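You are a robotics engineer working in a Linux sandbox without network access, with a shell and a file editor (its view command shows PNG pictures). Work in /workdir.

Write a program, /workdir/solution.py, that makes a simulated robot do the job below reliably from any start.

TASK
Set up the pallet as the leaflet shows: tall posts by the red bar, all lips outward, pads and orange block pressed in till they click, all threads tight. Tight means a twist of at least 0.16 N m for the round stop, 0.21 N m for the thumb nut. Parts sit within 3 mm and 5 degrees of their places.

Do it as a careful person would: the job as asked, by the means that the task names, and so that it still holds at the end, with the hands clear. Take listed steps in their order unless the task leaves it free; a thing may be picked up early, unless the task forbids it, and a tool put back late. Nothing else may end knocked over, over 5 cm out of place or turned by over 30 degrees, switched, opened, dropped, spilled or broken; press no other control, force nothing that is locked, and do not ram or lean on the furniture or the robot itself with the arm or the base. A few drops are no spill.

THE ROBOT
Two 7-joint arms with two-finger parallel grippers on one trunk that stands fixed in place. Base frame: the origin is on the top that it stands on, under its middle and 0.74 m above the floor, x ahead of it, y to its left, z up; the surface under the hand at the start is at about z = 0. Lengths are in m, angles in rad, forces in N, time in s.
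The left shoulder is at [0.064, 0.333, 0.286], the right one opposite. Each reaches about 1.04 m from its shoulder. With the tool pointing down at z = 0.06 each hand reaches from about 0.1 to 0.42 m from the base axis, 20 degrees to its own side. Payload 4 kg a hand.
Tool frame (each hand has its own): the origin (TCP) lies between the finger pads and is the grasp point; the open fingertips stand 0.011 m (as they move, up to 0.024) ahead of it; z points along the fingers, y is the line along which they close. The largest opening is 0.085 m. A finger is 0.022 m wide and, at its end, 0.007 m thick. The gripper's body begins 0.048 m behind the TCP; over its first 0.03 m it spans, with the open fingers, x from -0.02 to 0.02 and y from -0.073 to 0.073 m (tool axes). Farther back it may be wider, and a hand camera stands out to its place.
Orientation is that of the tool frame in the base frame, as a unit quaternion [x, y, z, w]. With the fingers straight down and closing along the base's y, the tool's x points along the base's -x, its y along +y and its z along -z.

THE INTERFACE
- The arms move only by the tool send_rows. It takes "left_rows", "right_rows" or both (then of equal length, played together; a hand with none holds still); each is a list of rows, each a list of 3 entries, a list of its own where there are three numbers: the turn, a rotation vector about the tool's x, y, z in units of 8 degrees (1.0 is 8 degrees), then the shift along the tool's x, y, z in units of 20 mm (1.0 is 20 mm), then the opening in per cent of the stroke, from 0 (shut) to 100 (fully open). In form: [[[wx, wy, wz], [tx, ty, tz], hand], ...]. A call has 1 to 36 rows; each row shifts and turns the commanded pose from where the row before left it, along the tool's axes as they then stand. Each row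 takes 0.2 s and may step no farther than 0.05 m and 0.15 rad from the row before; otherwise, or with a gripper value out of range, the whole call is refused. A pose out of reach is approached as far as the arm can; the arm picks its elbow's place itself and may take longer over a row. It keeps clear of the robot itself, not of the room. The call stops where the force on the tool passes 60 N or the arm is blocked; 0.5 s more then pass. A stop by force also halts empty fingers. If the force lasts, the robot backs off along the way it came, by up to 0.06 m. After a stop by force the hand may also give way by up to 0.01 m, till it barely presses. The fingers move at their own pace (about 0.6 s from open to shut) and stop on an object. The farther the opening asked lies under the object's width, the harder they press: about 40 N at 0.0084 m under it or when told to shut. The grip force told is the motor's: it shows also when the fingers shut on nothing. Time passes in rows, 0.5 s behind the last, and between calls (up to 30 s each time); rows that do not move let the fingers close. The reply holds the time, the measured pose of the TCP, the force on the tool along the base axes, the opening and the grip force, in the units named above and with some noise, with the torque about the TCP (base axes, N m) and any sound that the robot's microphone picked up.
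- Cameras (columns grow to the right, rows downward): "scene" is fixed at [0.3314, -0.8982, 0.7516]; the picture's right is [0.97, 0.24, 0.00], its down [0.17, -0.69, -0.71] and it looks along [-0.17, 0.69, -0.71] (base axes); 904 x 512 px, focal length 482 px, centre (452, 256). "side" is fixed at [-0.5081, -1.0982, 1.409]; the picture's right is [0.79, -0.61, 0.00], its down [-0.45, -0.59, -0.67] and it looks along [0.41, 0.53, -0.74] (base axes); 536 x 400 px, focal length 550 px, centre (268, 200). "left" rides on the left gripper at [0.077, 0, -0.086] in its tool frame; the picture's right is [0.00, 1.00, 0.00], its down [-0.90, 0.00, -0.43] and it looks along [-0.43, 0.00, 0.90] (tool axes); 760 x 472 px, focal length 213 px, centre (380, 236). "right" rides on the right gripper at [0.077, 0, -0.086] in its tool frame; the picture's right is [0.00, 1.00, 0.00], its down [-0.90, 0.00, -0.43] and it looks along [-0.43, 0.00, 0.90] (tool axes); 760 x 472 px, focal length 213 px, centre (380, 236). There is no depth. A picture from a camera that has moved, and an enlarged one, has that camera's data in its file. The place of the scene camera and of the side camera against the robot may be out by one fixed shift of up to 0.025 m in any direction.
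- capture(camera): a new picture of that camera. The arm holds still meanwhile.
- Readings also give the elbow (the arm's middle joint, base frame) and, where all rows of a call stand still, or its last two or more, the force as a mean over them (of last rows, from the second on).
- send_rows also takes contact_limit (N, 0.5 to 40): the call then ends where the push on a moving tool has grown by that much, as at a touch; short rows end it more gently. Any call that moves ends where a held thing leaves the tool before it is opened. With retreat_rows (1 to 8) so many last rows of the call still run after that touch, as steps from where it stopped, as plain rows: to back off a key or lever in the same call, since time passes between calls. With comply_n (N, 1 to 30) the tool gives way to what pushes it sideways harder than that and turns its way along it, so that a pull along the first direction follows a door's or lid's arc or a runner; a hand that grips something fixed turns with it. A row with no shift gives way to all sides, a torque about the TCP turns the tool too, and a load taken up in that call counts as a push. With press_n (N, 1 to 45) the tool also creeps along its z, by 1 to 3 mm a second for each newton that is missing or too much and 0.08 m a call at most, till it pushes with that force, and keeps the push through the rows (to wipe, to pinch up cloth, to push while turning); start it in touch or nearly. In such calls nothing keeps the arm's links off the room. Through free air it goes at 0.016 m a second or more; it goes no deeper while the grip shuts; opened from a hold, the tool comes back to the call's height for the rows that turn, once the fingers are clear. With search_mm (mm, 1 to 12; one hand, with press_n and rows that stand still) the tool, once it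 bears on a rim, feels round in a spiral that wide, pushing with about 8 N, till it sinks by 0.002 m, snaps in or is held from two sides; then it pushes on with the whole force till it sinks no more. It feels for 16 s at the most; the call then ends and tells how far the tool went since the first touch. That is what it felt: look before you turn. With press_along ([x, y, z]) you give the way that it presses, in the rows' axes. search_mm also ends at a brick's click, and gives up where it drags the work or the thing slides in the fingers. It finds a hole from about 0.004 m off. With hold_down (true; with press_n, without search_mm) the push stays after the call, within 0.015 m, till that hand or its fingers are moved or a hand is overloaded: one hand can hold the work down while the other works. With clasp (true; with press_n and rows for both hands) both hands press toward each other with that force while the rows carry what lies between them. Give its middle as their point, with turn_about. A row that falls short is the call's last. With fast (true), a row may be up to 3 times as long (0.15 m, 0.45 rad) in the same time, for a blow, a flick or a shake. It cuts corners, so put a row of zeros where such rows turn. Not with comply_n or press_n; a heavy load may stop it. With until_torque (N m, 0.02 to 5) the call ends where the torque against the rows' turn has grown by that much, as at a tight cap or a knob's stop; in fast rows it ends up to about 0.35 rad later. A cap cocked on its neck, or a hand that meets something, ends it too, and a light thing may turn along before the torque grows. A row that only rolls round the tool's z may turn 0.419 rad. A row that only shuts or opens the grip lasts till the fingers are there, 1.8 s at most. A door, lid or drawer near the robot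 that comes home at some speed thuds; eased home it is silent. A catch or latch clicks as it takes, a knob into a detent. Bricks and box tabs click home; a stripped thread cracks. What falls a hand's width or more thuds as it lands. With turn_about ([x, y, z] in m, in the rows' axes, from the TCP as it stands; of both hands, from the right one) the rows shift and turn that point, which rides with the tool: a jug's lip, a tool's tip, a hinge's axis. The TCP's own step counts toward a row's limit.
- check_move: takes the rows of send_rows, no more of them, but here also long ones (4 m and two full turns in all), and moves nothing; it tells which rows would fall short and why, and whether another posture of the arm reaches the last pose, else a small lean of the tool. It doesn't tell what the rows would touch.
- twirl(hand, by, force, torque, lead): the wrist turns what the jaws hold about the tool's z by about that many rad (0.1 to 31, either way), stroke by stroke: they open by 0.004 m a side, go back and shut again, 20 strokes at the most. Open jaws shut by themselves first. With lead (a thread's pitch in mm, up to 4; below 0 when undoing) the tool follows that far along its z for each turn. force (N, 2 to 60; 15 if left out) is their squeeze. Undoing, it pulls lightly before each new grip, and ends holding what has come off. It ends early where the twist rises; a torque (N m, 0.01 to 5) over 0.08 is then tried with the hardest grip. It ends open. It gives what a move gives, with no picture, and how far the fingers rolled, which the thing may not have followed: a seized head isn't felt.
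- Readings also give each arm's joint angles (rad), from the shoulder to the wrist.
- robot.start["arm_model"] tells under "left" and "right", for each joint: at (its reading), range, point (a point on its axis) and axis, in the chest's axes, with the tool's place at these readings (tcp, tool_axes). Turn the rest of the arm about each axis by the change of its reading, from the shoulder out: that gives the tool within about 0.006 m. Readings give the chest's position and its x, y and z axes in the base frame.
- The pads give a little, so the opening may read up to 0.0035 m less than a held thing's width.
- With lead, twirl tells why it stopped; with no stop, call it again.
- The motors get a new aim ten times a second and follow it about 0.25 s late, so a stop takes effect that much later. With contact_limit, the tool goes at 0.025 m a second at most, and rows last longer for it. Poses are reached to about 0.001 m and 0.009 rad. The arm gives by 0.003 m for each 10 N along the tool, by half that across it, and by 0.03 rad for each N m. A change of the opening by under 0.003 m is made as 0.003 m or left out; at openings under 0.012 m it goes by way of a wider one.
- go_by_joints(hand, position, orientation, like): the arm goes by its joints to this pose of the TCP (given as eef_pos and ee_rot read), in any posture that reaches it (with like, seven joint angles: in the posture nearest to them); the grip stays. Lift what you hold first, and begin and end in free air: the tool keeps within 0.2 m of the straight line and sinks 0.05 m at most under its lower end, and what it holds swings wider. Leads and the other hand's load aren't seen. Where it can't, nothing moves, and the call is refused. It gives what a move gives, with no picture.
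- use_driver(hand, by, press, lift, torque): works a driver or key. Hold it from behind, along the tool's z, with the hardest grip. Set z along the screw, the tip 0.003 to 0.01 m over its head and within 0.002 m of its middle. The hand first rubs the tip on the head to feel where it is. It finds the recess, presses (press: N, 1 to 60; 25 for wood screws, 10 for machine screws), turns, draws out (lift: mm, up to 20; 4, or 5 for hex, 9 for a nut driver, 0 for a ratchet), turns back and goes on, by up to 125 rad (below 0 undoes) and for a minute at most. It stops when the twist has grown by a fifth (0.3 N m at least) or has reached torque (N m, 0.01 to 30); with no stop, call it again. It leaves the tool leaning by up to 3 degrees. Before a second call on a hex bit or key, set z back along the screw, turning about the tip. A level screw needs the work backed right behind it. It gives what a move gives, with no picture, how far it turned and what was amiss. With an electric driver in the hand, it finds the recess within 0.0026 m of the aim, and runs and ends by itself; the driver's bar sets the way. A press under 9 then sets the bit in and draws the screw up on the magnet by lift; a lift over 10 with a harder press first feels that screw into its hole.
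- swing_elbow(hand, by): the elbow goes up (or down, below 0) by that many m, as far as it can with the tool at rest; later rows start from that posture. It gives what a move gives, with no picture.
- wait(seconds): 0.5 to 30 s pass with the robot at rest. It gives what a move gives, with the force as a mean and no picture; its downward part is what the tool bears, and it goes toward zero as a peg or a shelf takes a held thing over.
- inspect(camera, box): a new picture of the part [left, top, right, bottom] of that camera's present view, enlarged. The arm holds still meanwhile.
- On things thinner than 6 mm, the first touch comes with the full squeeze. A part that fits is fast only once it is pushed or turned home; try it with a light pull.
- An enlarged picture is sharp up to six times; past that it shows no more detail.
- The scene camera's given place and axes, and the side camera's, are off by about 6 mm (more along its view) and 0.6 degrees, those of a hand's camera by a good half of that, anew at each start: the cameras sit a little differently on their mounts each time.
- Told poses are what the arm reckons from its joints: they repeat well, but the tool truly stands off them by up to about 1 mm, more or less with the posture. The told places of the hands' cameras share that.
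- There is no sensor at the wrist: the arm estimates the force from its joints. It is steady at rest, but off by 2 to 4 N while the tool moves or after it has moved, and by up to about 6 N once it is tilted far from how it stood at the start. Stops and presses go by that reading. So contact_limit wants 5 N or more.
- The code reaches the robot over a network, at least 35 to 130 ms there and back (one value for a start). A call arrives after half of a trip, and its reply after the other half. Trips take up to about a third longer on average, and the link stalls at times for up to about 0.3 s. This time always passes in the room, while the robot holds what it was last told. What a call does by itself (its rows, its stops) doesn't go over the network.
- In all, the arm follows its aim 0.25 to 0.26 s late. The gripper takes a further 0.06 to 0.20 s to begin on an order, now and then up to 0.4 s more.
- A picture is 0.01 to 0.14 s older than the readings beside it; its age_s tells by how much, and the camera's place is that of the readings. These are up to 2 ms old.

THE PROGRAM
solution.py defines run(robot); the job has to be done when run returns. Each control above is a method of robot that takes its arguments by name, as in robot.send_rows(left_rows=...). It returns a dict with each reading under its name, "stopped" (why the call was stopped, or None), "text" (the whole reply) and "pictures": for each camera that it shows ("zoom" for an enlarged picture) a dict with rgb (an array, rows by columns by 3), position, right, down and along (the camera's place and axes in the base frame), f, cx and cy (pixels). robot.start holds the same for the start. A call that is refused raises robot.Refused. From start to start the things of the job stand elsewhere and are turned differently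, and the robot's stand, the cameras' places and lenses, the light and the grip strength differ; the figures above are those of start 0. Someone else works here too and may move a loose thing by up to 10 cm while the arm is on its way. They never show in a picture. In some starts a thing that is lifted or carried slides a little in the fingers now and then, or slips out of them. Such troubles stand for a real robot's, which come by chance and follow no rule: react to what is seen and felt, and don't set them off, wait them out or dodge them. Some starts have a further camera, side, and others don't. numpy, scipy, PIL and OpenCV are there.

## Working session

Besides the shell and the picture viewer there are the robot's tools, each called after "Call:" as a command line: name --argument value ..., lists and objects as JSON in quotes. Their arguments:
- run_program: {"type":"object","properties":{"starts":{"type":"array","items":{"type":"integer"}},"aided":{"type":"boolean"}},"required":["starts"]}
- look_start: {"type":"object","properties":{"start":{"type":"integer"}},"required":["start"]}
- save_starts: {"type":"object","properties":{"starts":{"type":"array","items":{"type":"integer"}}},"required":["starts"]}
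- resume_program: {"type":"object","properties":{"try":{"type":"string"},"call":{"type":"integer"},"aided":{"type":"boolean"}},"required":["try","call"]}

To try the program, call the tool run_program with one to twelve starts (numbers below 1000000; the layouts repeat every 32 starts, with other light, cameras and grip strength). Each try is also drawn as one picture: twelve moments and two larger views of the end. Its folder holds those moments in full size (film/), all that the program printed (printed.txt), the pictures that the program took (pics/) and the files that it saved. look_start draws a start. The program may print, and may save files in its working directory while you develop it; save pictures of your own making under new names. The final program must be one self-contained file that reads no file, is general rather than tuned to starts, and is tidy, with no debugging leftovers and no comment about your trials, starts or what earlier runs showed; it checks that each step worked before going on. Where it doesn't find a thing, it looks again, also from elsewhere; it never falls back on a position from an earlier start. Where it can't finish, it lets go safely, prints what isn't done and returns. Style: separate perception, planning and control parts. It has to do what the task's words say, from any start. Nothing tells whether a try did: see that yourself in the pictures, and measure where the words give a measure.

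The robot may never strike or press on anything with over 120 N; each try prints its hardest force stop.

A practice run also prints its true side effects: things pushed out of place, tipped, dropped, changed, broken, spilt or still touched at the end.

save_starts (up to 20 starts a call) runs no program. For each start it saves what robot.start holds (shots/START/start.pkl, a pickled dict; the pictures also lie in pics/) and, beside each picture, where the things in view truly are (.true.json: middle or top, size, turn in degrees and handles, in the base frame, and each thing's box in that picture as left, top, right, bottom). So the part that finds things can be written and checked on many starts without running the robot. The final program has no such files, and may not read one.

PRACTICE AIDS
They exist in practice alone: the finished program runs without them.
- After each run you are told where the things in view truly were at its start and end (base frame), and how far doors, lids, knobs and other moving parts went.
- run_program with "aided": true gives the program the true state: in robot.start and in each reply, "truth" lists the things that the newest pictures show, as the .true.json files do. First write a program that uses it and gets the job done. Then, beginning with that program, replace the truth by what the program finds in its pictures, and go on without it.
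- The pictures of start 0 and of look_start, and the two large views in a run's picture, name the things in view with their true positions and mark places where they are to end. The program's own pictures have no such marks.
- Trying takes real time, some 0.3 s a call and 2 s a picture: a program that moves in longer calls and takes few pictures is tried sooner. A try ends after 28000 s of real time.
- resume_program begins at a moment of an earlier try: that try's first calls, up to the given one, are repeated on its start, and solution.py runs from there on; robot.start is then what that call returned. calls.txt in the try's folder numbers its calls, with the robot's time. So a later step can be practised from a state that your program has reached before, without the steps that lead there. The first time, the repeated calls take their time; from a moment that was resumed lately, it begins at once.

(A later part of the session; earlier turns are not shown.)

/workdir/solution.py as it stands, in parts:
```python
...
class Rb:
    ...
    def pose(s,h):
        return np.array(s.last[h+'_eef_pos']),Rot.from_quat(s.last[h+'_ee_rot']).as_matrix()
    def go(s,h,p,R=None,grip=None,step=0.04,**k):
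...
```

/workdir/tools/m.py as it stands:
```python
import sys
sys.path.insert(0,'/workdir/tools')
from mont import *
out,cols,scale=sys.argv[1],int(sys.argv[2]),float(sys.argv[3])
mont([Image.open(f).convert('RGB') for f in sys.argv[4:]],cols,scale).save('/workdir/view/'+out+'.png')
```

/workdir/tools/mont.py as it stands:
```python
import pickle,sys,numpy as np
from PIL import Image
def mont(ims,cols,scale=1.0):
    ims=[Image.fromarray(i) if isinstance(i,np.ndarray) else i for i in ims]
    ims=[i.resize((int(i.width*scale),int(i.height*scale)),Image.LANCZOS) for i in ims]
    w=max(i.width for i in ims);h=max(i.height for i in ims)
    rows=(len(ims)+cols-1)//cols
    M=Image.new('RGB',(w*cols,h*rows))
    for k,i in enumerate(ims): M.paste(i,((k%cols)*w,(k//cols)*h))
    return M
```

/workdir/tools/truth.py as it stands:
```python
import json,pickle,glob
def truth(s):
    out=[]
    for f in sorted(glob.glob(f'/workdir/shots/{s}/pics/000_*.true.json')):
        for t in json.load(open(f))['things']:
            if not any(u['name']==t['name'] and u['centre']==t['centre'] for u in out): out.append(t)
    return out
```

View /workdir/view/a.png

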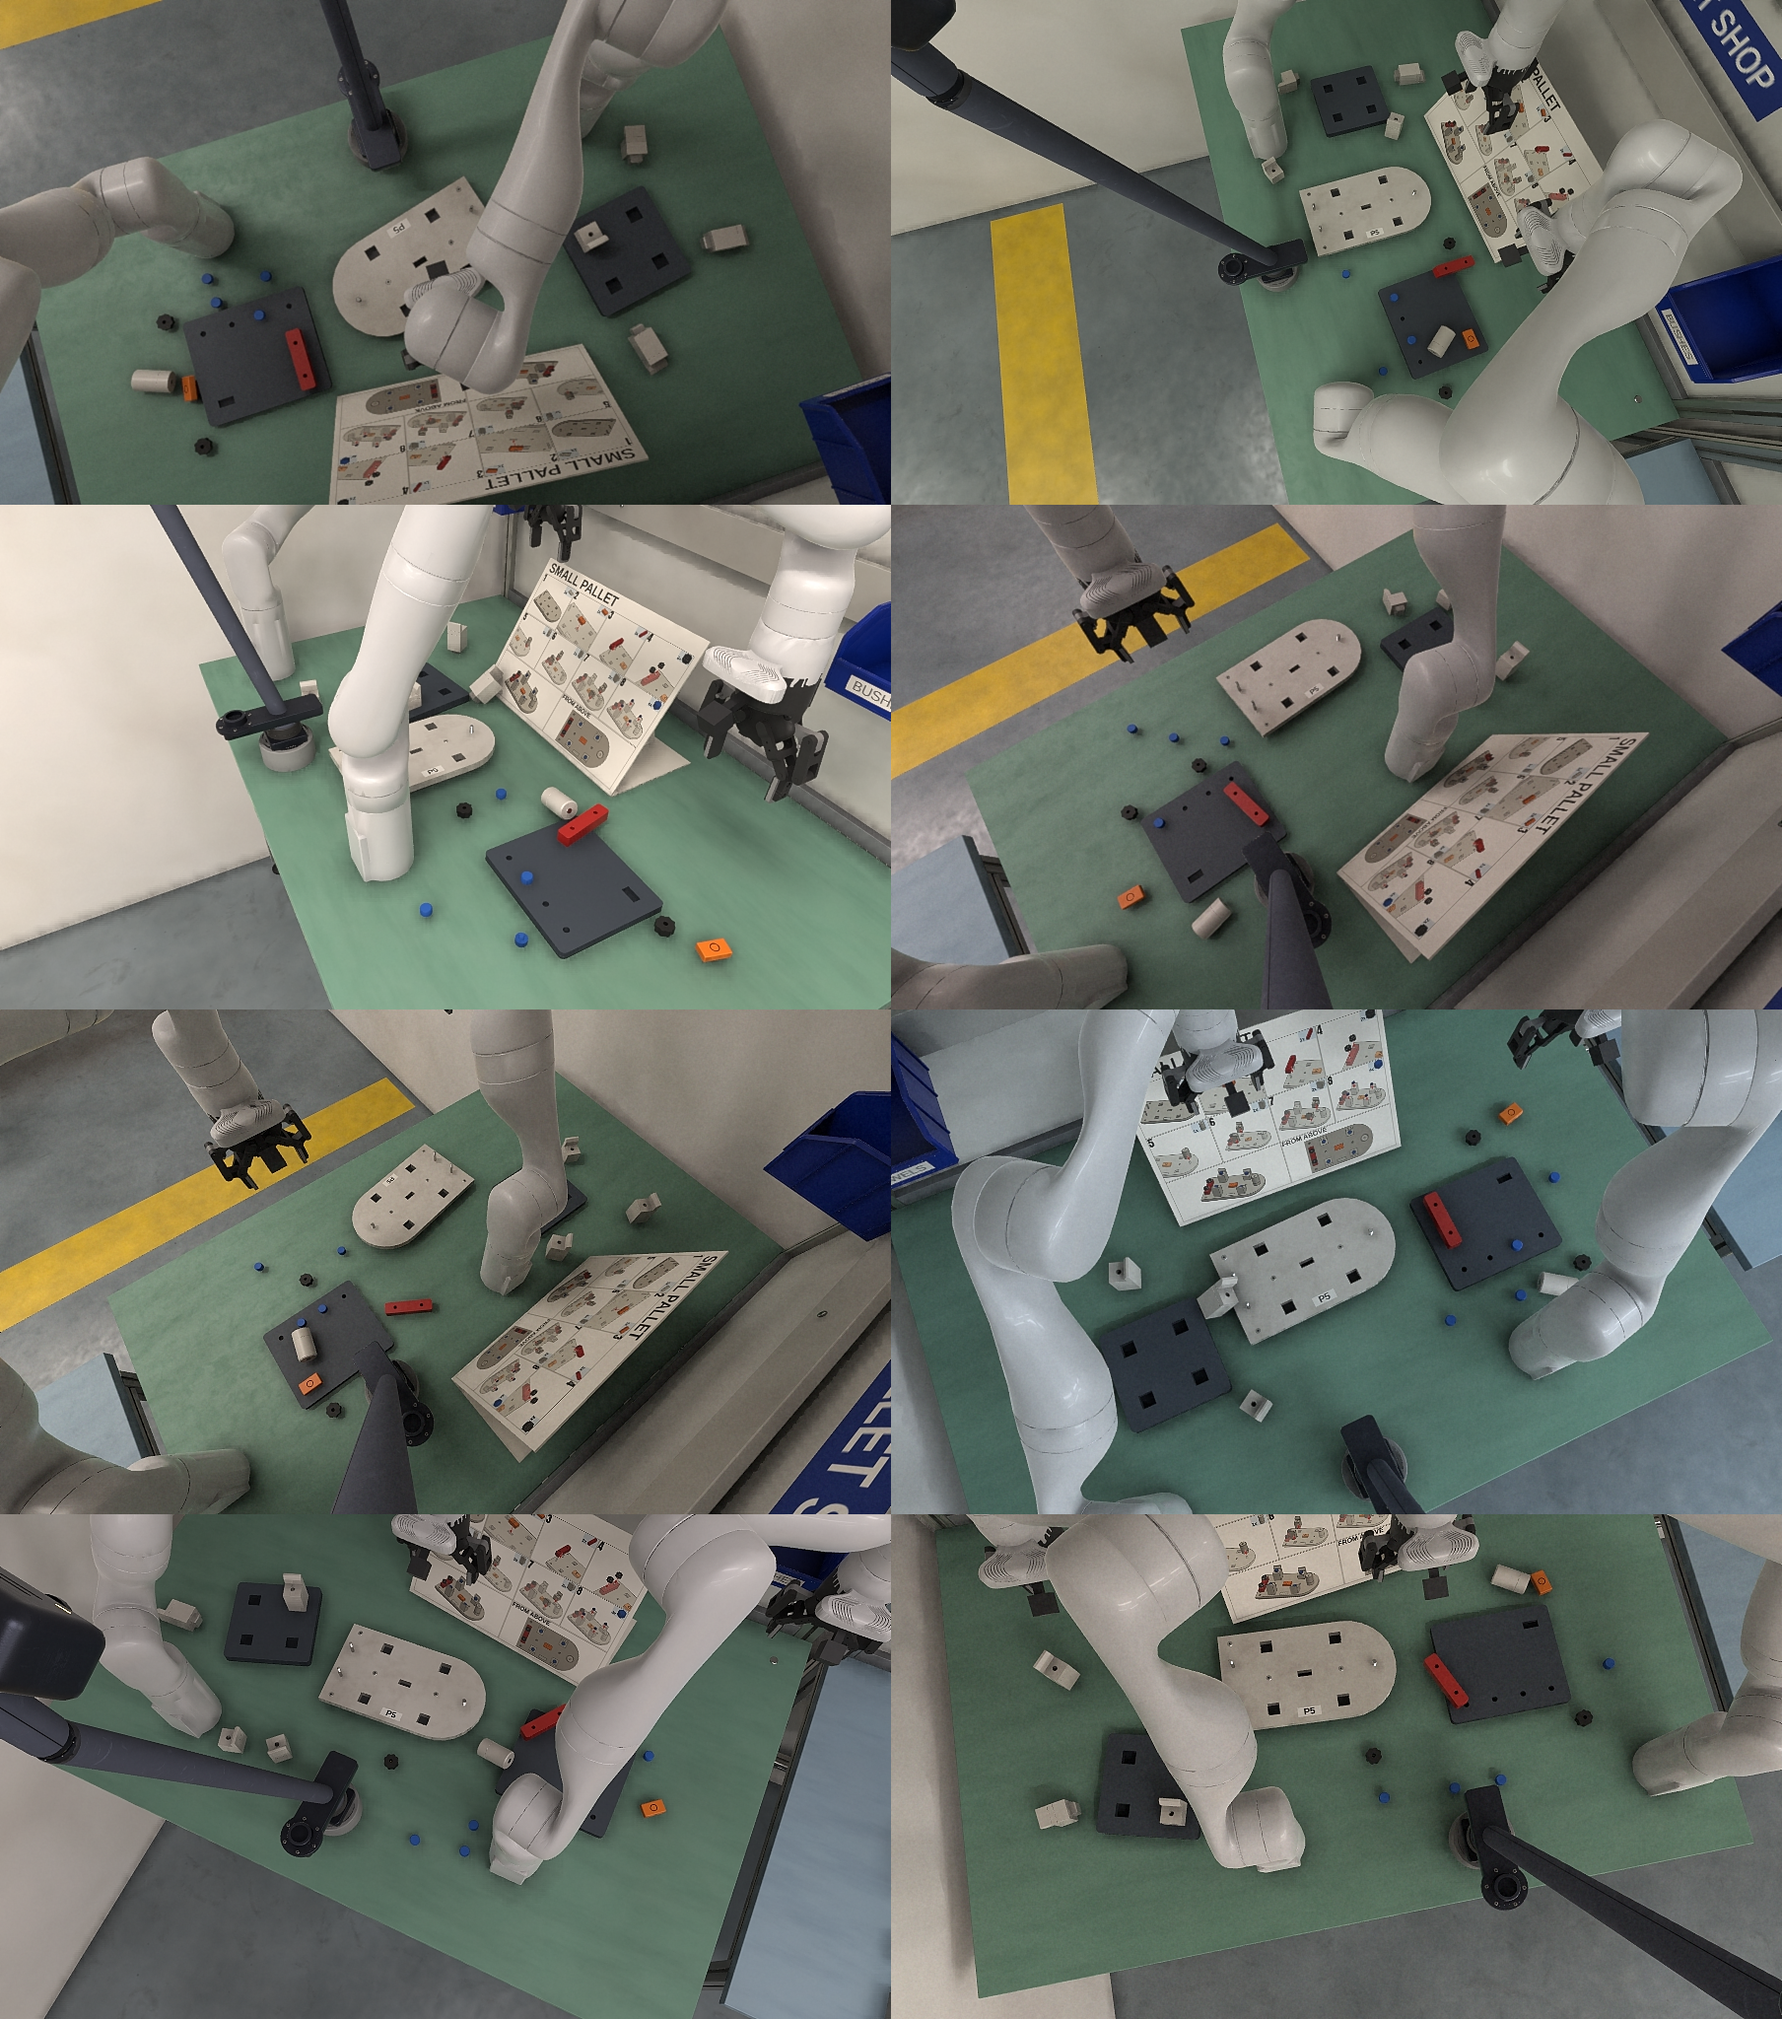

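View /workdir/view/b.png

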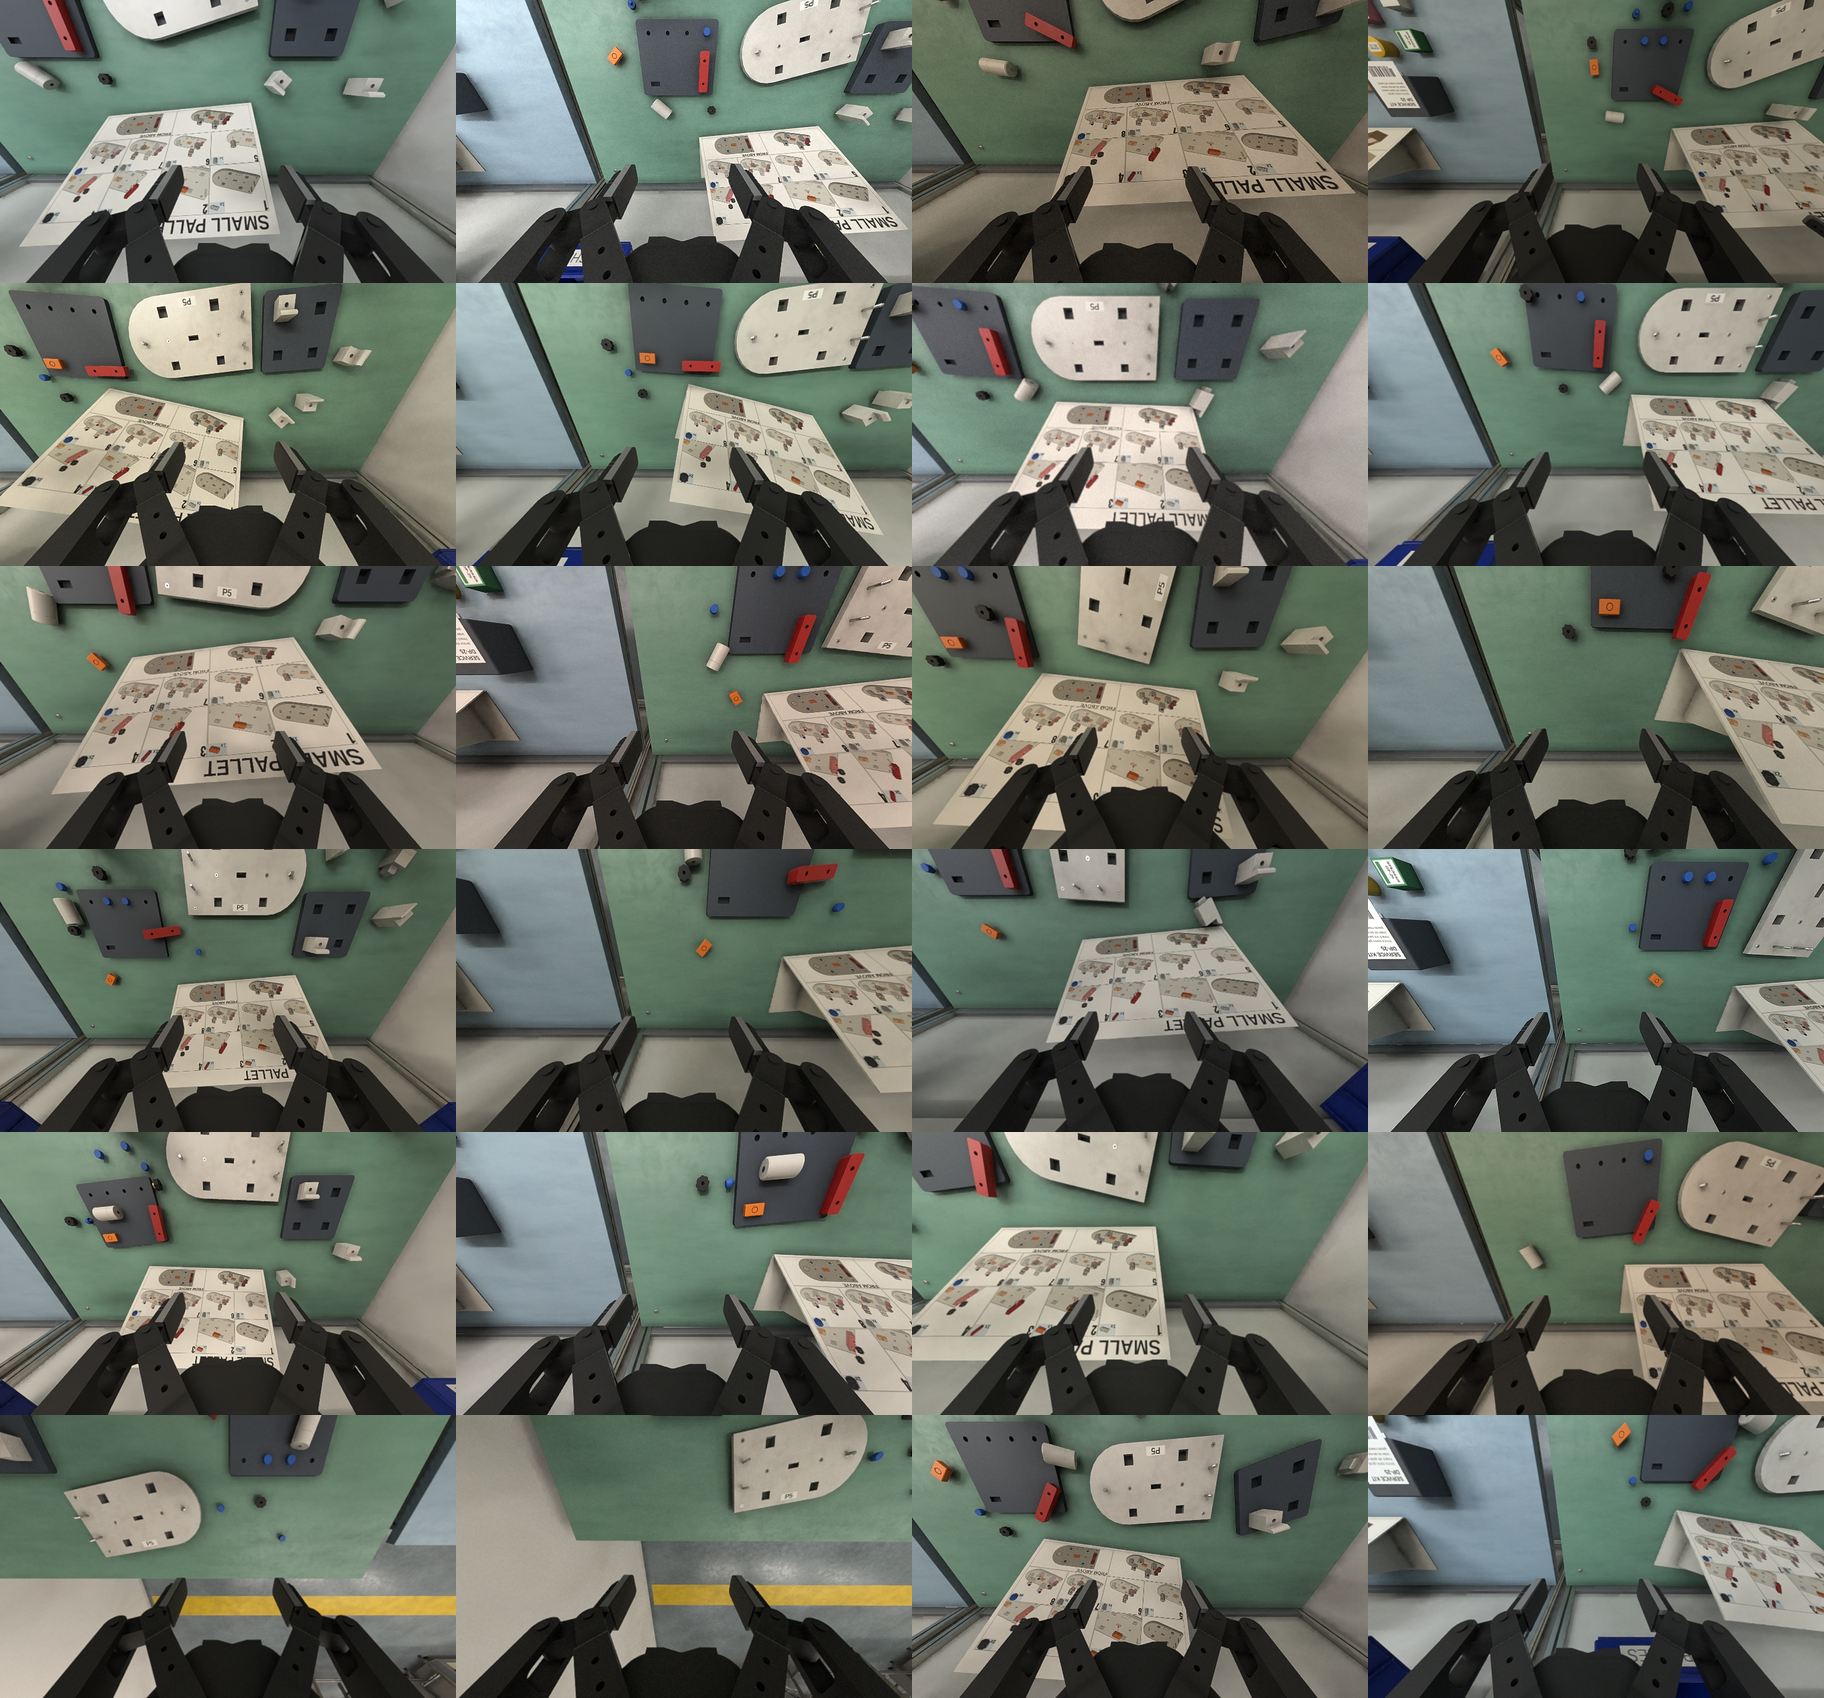

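```bash
cd /workdir; cat > tools/ortho.py <<'E'
import pickle,numpy as np,cv2
def ortho(pic,z=0,res=0.0025,xr=(-0.7,0.9),yr=(-1.1,1.1)):
    xs=np.arange(xr[1],xr[0],-res);ys=np.arange(yr[1],yr[0],-res)
    X,Y=np.meshgrid(xs,ys,indexing='ij')
    P=np.stack([X,Y,np.full_like(X,z)],-1)-pic['position']
    d=P@pic['along'];d[d<0.01]=1e-6
    u=pic['cx']+pic['f']*(P@pic['right'])/d;v=pic['cy']+pic['f']*(P@pic['down'])/d
    im=cv2.remap(pic['rgb'],np.clip(u-.5,-9,9999).astype('f4'),np.clip(v-.5,-9,9999).astype('f4'),cv2.INTER_LINEAR)
    for x in np.arange(-0.6,0.9,0.2):
        r=int(round((xr[1]-x)/res)); im[r,::4]=255; cv2.putText(im,f'{x:.1f}',(0,r),0,0.4,(255,255,0))
    for y in np.arange(-1,1.1,0.2):
        c=int(round((yr[1]-y)/res)); im[::4,c]=255; cv2.putText(im,f'{y:.1f}',(c,10),0,0.4,(255,255,0))
    return im
E
python3 -c "
import sys; sys.path.insert(0,'tools')
from mont import *; from ortho import *
ims=[ortho(pickle.load(open(f'shots/{s}/start.pkl','rb'))['pictures'][c]) for s,c in ((0,'side'),(2,'scene'),(28,'scene'),(28,'side'))]
mont(ims,2).save(f'view/a.png')
for s in range(32):
    p=pickle.load(open(f'shots/{s}/start.pkl','rb'))['pictures']
    print(s,p['side']['position'],p['side']['f'],p['scene']['f'],p['left']['f'],p['right']['f'],p['left']['rgb'].shape)
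"
```

```text
0 [-0.5081 -1.0982  1.409 ] 549.5 482.4 212.7 212.7 (472, 760, 3)
1 [-0.3135  0.5893  1.2021] 549.5 573.3 212.7 212.7 (472, 760, 3)
2 [-0.2458 -0.3714  0.7778] 450.2 703.4 212.7 212.7 (472, 760, 3)
3 [-0.4868 -1.1501  0.8718] 549.5 424.1 212.7 212.7 (472, 760, 3)
4 [-0.5547 -0.7571  0.8762] 549.5 530.8 212.7 212.7 (472, 760, 3)
5 [-0.3703  0.5605  0.8656] 391.2 575.9 212.7 212.7 (472, 760, 3)
6 [ 0.0127 -0.2465  1.1138] 350.5 550.4 212.7 212.7 (472, 760, 3)
7 [-0.4075 -1.1894  0.4574] 549.5 703.4 212.7 212.7 (472, 760, 3)
8 [-0.2008  0.3039  1.3816] 549.5 570.3 212.7 212.7 (472, 760, 3)
9 [ 0.4994 -0.6729  0.6467] 392.8 455.5 212.7 212.7 (472, 760, 3)
10 [ 0.2253 -1.4727  1.0146] 549.5 647.0 212.7 212.7 (472, 760, 3)
11 [-0.0943  0.1613  0.9163] 370.3 508.0 212.7 212.7 (472, 760, 3)
12 [-0.9477 -0.8405  1.0455] 549.5 703.4 212.7 212.7 (472, 760, 3)
13 [ 0.5519 -0.9101  0.6601] 397.1 703.4 212.7 212.7 (472, 760, 3)
14 [-0.2765 -0.6357  1.2325] 549.5 617.1 212.7 212.7 (472, 760, 3)
15 [-0.2664 -0.5787  1.0817] 549.5 585.4 212.7 212.7 (472, 760, 3)
16 [-0.4496 -0.8702  1.5761] 549.5 662.1 212.7 212.7 (472, 760, 3)
17 [-0.4164 -1.5233  1.1585] 549.5 624.4 212.7 212.7 (472, 760, 3)
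18 [ 0.5702 -0.745   1.1495] 471.6 590.3 212.7 212.7 (472, 760, 3)
19 [-0.1761 -0.2282  1.44  ] 549.5 703.4 212.7 212.7 (472, 760, 3)
20 [-0.2827 -1.3515  1.1347] 549.5 599.8 212.7 212.7 (472, 760, 3)
21 [ 0.3314 -1.0076  0.824 ] 538.1 601.2 212.7 212.7 (472, 760, 3)
22 [-0.2216 -0.9546  1.1529] 549.5 576.2 212.7 212.7 (472, 760, 3)
23 [ 0.8116 -0.7741  0.7112] 490.3 406.0 212.7 212.7 (472, 760, 3)
24 [-0.42    0.4529  1.2107] 540.0 703.4 212.7 212.7 (472, 760, 3)
25 [-0.2026 -0.7579  1.1712] 549.5 687.9 212.7 212.7 (472, 760, 3)
26 [-0.2834  0.3034  0.9549] 492.3 608.9 212.7 212.7 (472, 760, 3)
27 [ 0.247  -1.0359  0.934 ] 549.5 309.0 212.7 212.7 (472, 760, 3)
28 [0.6391 0.4765 0.6441] 450.8 368.0 212.7 212.7 (472, 760, 3)
29 [-0.0244 -1.1652  0.8504] 549.5 687.8 212.7 212.7 (472, 760, 3)
30 [-0.3517 -1.0406  1.0875] 549.5 667.6 212.7 212.7 (472, 760, 3)
31 [ 0.1941 -0.7522  0.3924] 483.6 668.3 212.7 212.7 (472, 760, 3)
```

View /workdir/view/a.png

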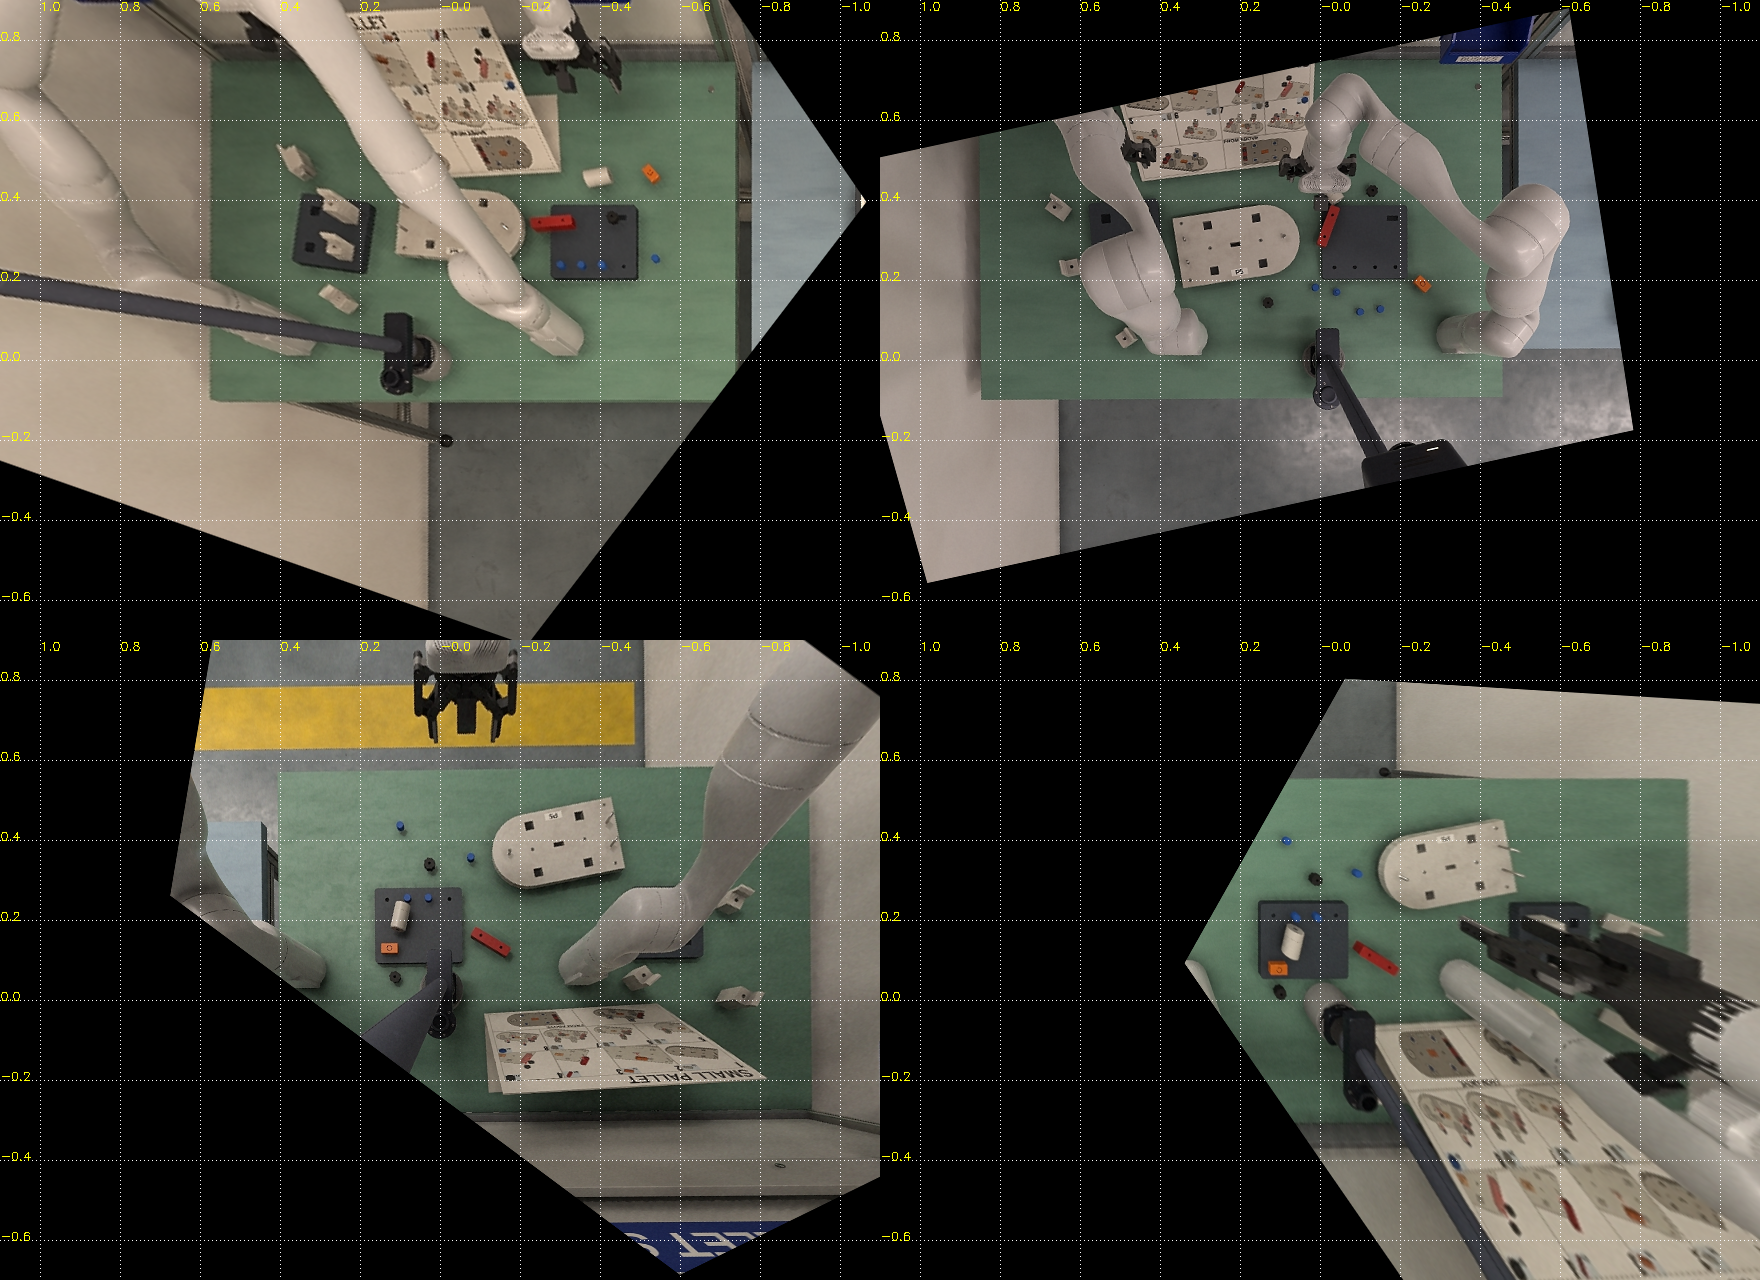

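```bash
cd /workdir; mkdir -p src
cat > src/00_base.py <<'E'
import itertools
from dataclasses import dataclass, field

import cv2
import numpy as np
from scipy.spatial import ConvexHull
from scipy.spatial.transform import Rotation

MM = 1e-3
X, Y, Z = np.eye(3)
SIDES = ("left", "right")


# =============================================================================
# Geometry
# =============================================================================

def unit(v):
    v = np.asarray(v, float)
    return v / np.maximum(np.linalg.norm(v, axis=-1, keepdims=True), 1e-12)


def rot(vector):
    return Rotation.from_rotvec(vector).as_matrix()


def pose(position=(0, 0, 0), axes=np.eye(3)):
    """A rigid transform (or a stack of them) as a 4 x 4 matrix."""
    position, axes = np.asarray(position, float), np.asarray(axes, float)
    T = np.zeros(np.broadcast_shapes(position.shape[:-1], axes.shape[:-2]) + (4, 4))
    T[..., :3, :3], T[..., :3, 3], T[..., 3, 3] = axes, position, 1
    return T


def turn(axis, angle):
    return pose(axes=rot(np.multiply.outer(angle, axis)))


def inverse(T):
    axes = np.swapaxes(T[..., :3, :3], -1, -2)
    return pose(-(axes @ T[..., :3, 3:])[..., 0], axes)


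def apply(T, points):
    return points @ np.swapaxes(T[..., :3, :3], -1, -2) + T[..., None, :3, 3]


def shifted(T, by):
    return pose(by) @ T


def angle_between(A, B):
    trace = np.einsum("...ij,...ij->...", A[..., :3, :3], B[..., :3, :3])
    return np.arccos(np.clip((trace - 1) / 2, -1, 1))


def frame(z, y):
    """Axes with the given z, and with y as near to the given one as can be."""
    z = unit(z)
    x = unit(np.cross(y, z))
    return np.stack(np.broadcast_arrays(x, np.cross(z, x), z), -1)
E
cat > src/20_kin.py <<'E'

class Kinematics:
    """Forward and inverse kinematics of one arm, on stacks of postures."""

    def __init__(self, model, chest):
        self.limits = np.array(model["range"])
        points, axes = np.array(model["point"]) + chest, unit(model["axis"])
        self._set(points, axes, pose(np.array(model["tcp"]) + chest, self._square(model["tool_axes"])))
        links = self.links(-np.array([model["at"]]))[0]
        self._set(np.einsum("kij,kj->ki", links[:, :3, :3], points) + links[:, :3, 3],
                  np.einsum("kij,kj->ki", links[:, :3, :3], axes), links[6] @ self.tool)
        self.shoulder = np.array([*self.points[0, :2], self.points[1, 2]])
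        self.upper = self.points[3, 2] - self.points[1, 2]
        self.fore = self.points[5, 2] - self.points[3, 2]
        self.hand = self.tool[2, 3] - self.points[5, 2]

    @staticmethod
    def _square(tool_axes):
        return frame(tool_axes[2], tool_axes[1])

    def _set(self, points, axes, tool):
        self.points, self.axes, self.tool = points, axes, tool
        self.cross = np.cross(axes[:, None], -np.eye(3))

    def links(self, q):
        """How each of the seven links is moved from the upright zero posture."""
        s, c = np.sin(q)[..., None, None], np.cos(q)[..., None, None]
        R = np.eye(3) + s * self.cross + (1 - c) * (self.cross @ self.cross)
        T = pose(self.points - (R @ self.points[..., None])[..., 0], R)
        for k in range(1, 7):
            T[:, k] = T[:, k - 1] @ T[:, k]
        return T

    def forward(self, q):
        return self.links(q)[:, 6] @ self.tool

    def joints(self, q):
        """The places of the joints and the pose of the tool."""
        T = self.links(q)
        return (T[..., :3, :3] @ self.points[..., None])[..., 0] + T[..., :3, 3], T[:, 6] @ self.tool

    def follow(self, q, target, rounds=5):
        """The postures nearest to q that put the tool at target, and which of them do."""
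        q = q.copy()
        for k in range(rounds + 1):
            T = self.links(q)
            tool = T[:, 6] @ self.tool
            error = np.concatenate([target[:, :3, 3] - tool[:, :3, 3],
                                    0.5 * np.cross(tool[:, :3, :3], target[:, :3, :3], axis=1).sum(2)], 1)
            if k == rounds:
                break
            axes = (T[..., :3, :3] @ self.axes[..., None])[..., 0]
            points = (T[..., :3, :3] @ self.points[..., None])[..., 0] + T[..., :3, 3]
            J = np.concatenate([np.cross(axes, tool[:, None, :3, 3] - points), axes], 2)
            step = (J @ np.linalg.solve(np.swapaxes(J, 1, 2) @ J + 1e-5 * np.eye(6), error[..., None]))[..., 0]
            q += step / np.maximum(1, np.abs(step).max(1, keepdims=True) / 0.4)
        inside = ((q > self.limits[:, 0] + 0.04) & (q < self.limits[:, 1] - 0.04)).all(1)
        return q, inside & (np.abs(error).max(1) < 5e-4) & (angle_between(tool, target) < 0.1)

    def solve(self, target, swivel, flip=1):
        """Postures for tool poses; swivel swings the elbow away from its highest place."""
        wrist = target[:, :3, 3] - self.hand * target[:, :3, 2] - self.shoulder
        span = np.linalg.norm(wrist, axis=1, keepdims=True)
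        line = wrist / span
        along = (self.upper ** 2 - self.fore ** 2 + span ** 2) / (2 * span)
        side = unit(np.cross(Z, line))
        out = np.cos(swivel)[:, None] * np.cross(line, side) + np.sin(swivel)[:, None] * side
        elbow = along * line + np.sqrt(np.maximum(self.upper ** 2 - along ** 2, 1e-4)) * out
        q = np.zeros((len(target), 7))
        back = np.tile(np.eye(3), (len(target), 1, 1))
        for k, way in ((0, unit(elbow)), (2, unit(wrist - elbow)), (4, target[:, :3, 2])):
            way = (back @ way[..., None])[..., 0]
            sign = flip if k == 4 else 1
            lean = sign * np.cross(self.axes[k + 1], Z)
            q[:, k] = np.arctan2(np.cross(lean, way) @ self.axes[k], way @ lean)
            q[:, k + 1] = sign * np.arccos(np.clip(way[:, 2], -1, 1))
            back = rot(-q[:, k + 1, None] * self.axes[k + 1]) @ rot(-q[:, k, None] * self.axes[k]) @ back
        roll = (back @ target[:, :3, :1])[..., 0]
        q[:, 6] = np.arctan2(np.cross(self.tool[:3, 0], roll) @ self.axes[6], roll @ self.tool[:3, 0])
        return self.follow(q, target, 4)
E
cat > /tmp/t.py <<'E'
exec(open('src/00_base.py').read()); exec(open('src/20_kin.py').read())
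import pickle,time
np.set_printoptions(precision=4,suppress=True)
d=pickle.load(open('shots/0/start.pkl','rb'))
for h in SIDES:
    k=Kinematics(d['arm_model'][h],np.array(d['chest position']))
    print(k.points,k.axes,k.tool,k.upper,k.fore,k.hand)
    q=np.array([d[h+'_joint angles']]); print(k.forward(q)[0,:3,3],d[h+'_eef_pos'],k.joints(q)[0][0,3],d[h+'_elbow'])
    T=np.repeat(k.forward(q),1000,0); t=time.time()
    qq,ok=k.solve(T,np.linspace(-1,1,1000)); print(time.time()-t,ok.mean(),qq[::200])
E
python3 /tmp/t.py
```

```text
[[0.06   0.3299 0.1576]
 [0.06   0.3352 0.2859]
 [0.06   0.3417 0.4963]
 [0.0599 0.3353 0.7067]
 [0.0599 0.3289 0.9151]
 [0.0599 0.3287 1.0211]
 [0.0599 0.3286 1.1886]] [[ 0.      0.     -1.    ]
 [ 0.0001  1.     -0.    ]
 [ 0.      0.      1.    ]
 [ 0.0001  1.     -0.    ]
 [-0.     -0.      1.    ]
 [ 0.0002  1.     -0.    ]
 [-0.0001  0.      1.    ]] [[-1.     -0.0001 -0.0001  0.0599]
 [ 0.0001 -1.      0.      0.3285]
 [-0.0001  0.      1.      1.3306]
 [ 0.      0.      0.      1.    ]] 0.4207946021184549 0.31439747564455356 0.3095005891682827
[ 0.4539 -0.0753  0.3546] [0.4536, -0.0752, 0.3545] [0.2262 0.1382 0.6217] [0.2262, 0.1379, 0.6219]
0.014998435974121094 1.0 [[ 1.2109  0.8075  1.2523  0.8209 -0.8063  1.8802  2.7479]
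 [ 1.0968  0.7     0.7952  0.8133 -0.4897  1.7686  2.6018]
 [ 0.9059  0.646   0.2741  0.8    -0.1663  1.7103  2.4326]
 [ 0.6904  0.6621 -0.2754  0.7845  0.1691  1.7098  2.2554]
 [ 0.5249  0.7409 -0.7867  0.7726  0.5087  1.766   2.0881]]
[[ 0.06   -0.3301  0.1576]
 [ 0.06   -0.3355  0.2859]
 [ 0.06   -0.3418  0.4962]
 [ 0.06   -0.3355  0.7066]
 [ 0.06   -0.3291  0.915 ]
 [ 0.06   -0.329   1.021 ]
 [ 0.0601 -0.3288  1.1885]] [[ 0.      0.      1.    ]
 [-0.0001  1.      0.    ]
 [ 0.     -0.     -1.    ]
 [-0.0001  1.      0.    ]
 [-0.      0.0001 -1.    ]
 [-0.0001  1.      0.    ]
 [-0.0001  0.0001 -1.    ]] [[-1.      0.0002  0.0001  0.0602]
 [-0.0002 -1.     -0.0001 -0.3288]
 [ 0.0001 -0.0001  1.      1.3305]
 [ 0.      0.      0.      1.    ]] 0.42072871966314673 0.31435231275009645 0.30950020614689455
[ 0.463  -0.531   0.2606] [0.4634, -0.5306, 0.2607] [ 0.2347 -0.3385  0.6686] [0.2352, -0.338, 0.6689]
0.013347864151000977 0.819 [[-1.1971  0.8205 -1.466   1.5147  0.8158  1.5329  2.8806]
 [-1.1066  0.5961 -1.0732  1.5177  0.5311  1.3454  3.1278]
 [-0.7635  0.4152 -0.4387  1.5302  0.1829  1.2369 -2.8439]
 [-0.1557  0.3898  0.4473  1.5545 -0.1743  1.2371 -2.5103]
 [ 0.2301  0.539   1.1096  1.5683 -0.4909  1.3423 -2.2051]]
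```

```bash
cd /workdir; cat > tools/build.py <<'E'
"""build.py [exp.py [max_prefix]] : concatenates src/*.py (and an experiment) into solution.py"""
import sys,glob,os
top=sys.argv[2] if len(sys.argv)>2 else '99'
s=''.join(open(f).read() for f in sorted(glob.glob('/workdir/src/*.py')) if os.path.basename(f)[:2]<=top)
if len(sys.argv)>1:
    for f in sys.argv[1].split(','): s+='\n\n'+open(f).read()
open('/workdir/solution.py','w').write(s)
compile(s,'solution.py','exec')
print(len(s.splitlines()),'lines')
E
mkdir -p exp; cat > exp/lib.py <<'E'
import pickle,time
np.set_printoptions(precision=4,suppress=True,linewidth=160)
CAM=pose([0.077,0,-0.086],np.c_[[0,1,0],[-0.9026,0,-0.4305],[-0.4305,0,0.9026]])
def down(yaw=0,pitch=0,roll=0):
    return rot(Z*yaw)@rot(-Y*pitch)@rot(X*roll)@np.diag([-1.,1,-1])
class Rb:
    def __init__(s,robot):
        s.r=robot; s.last=robot.start; s.grip={'left':100,'right':100}; s.data=[]
        s.k={h:Kinematics(robot.start['arm_model'][h],np.array(robot.start['chest position'])) for h in SIDES}
    def T(s,h): return pose(s.last[h+'_eef_pos'],Rotation.from_quat(s.last[h+'_ee_rot']).as_matrix())
    def q(s,h): return np.array(s.last[h+'_joint angles'])
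    def rows(s,h,T,step=0.04,rstep=0.13):
        T0=s.T(h);rv=Rotation.from_matrix(T0[:3,:3].T@T[:3,:3]).as_rotvec();d=T[:3,3]-T0[:3,3]
        n=int(max(1,np.ceil(np.linalg.norm(d)/step),np.ceil(np.linalg.norm(rv)/rstep)))
        return [[list(rv/n/np.radians(8)),list((T0[:3,:3]@rot(rv*i/n)).T@d/n/0.02),s.grip[h]] for i in range(n)]
    def line(s,h,T,step=0.04,still=0,**k):
        rows=s.rows(h,T,step)+[[[0,0,0],[0,0,0],s.grip[h]]]*still
        while rows:
            s.last=s.r.send_rows(**{h+'_rows':rows[:36]},**k); rows=rows[36:]
        return s.last
    def hand(s,h,gap,n=1):
        s.grip[h]=float(np.clip(gap/0.085*100,0,100))
        s.last=s.r.send_rows(**{h+'_rows':[[[0,0,0],[0,0,0],s.grip[h]]]*n}); return s.last
    def ik(s,h,T,sw=(0,.2,-.2,.4,-.4)):
        q,ok=s.k[h].solve(np.repeat(T[None],len(sw),0),np.array(sw,float))
        return q[ok.argmax()] if ok.any() else None
    def jump(s,h,T,sw=(0,.2,-.2,.4,-.4),verbose=False):
        q=s.ik(h,T,sw)
        if q is None: print('no ik',h,T[:3,3]); return False
        t=s.last['time_s'];w=time.time()
        try: s.last=s.r.go_by_joints(hand=h,position=list(T[:3,3]),orientation=list(Rotation.from_matrix(T[:3,:3]).as_quat()),like=list(q))
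        except s.r.Refused as e: print('refused',h,T[:3,3],e); return False
        if verbose or s.last['stopped']: print('jump',h,T[:3,3],'stopped',s.last['stopped'],'dq',s.q(h)-q,'dp',(s.T(h)-T)[:3,3]*1e3,'dang',angle_between(s.T(h),T),'t',s.last['time_s']-t,time.time()-w)
        return True
    def zoom(s,h,P,half,name):
        d=apply(inverse(s.T(h)@CAM),np.array([P],float))[0]
        u=380+213*d[0]/d[2]; v=236+213*d[1]/d[2]; r=213*half/d[2]
        box=[int(max(0,u-r*1.6)),int(max(0,v-r)),int(min(760,u+r*1.6)),int(min(472,v+r))]
        o=s.r.inspect(camera=h,box=box)['pictures']['zoom']
        s.data.append(dict(name=name,side=h,pic=o,last={k:v for k,v in s.last.items() if k!='pictures'},box=box))
        return o
    def look(s,h,P,dist,R,half,name,verbose=False):
        T=pose([0,0,0],R);C=T@CAM
        T[:3,3]=np.array(P)-C[:3,2]*dist-C[:3,3]
        if s.jump(h,T,verbose=verbose):
            s.last=s.r.wait(seconds=0.5)
            return s.zoom(h,P,half,name)
    def save(s): pickle.dump(s.data,open('data.pkl','wb'))
    def brief(s,h,tag=''):
        l=s.last; ex={k:v for k,v in l.items() if not (k.startswith(('left_','right_','chest')) or k in('text','pictures','truth','time_s'))}
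        print(tag,'t',l['time_s'],'p',np.array(l[h+'_eef_pos']),'F',l[h+'_force'],'M',l[h+'_wrist_torque'],'gap',l[h+'_finger_gap'],l[h+'_finger_force'],ex)
E
cat > exp/e1.py <<'E'
def run(robot):
    b=Rb(robot)
    b.jump('left',pose([0.35,0.45,0.35],down(0.6)),verbose=True); print(b.last['text'])
    b.jump('right',pose([0.35,-0.3,0.35],down(0.6)),verbose=True)
    r=robot.check_move(right_rows=b.rows('right',pose([0.15,-0.3,0.1],down(0.6)))); print(r)
    r=robot.check_move(right_rows=b.rows('right',pose([0.35,-0.2,0.2],down(0.6)))); print(r)
    D=[0.29,0.1,0.025]
    for h in ('right','left'):
        for yaw,pitch,roll,dist in ((0,-0.43,0,0.3),(0,0.1,0,0.3),(1.5,-0.2,0,0.3),(-1.5,-0.2,0,0.3),(3.1,-0.43,0,0.3),(0.8,0.1,0,0.3),(-0.8,0.1,0,0.3),(0,-0.43,0.45,0.3),(0,-0.43,-0.45,0.3),(2.4,-0.6,0,0.25)):
            b.look(h,D,dist,down(yaw,pitch,roll),0.13,'deck',True)
        b.jump(h,pose([0.35,-0.3 if h=='right' else 0.45,0.35],down(0.6)))
    # elbow drift in rows
    for sw in (0,0.6,-0.6):
        b.jump('right',pose([0.4,-0.3,0.3],down(0.6)),sw=(sw,),verbose=True)
        q=b.q('right')
        for T in (pose([0.4,-0.3,0.2],down(0.6)),pose([0.4,-0.3,0.1],down(0.6)),pose([0.35,-0.15,0.2],down(1.2,0.3))):
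            b.line('right',T); 
            for f in np.linspace(0,1,4): q=b.k['right'].follow(q[None],T[None])[0][0]
            print('rows',sw,b.q('right'),b.q('right')-q,(b.T('right')-T)[:3,3]*1e3); q=b.q('right')
    b.save()
E
python3 tools/build.py exp/lib.py,exp/e1.py
```

```text
216 lines
```

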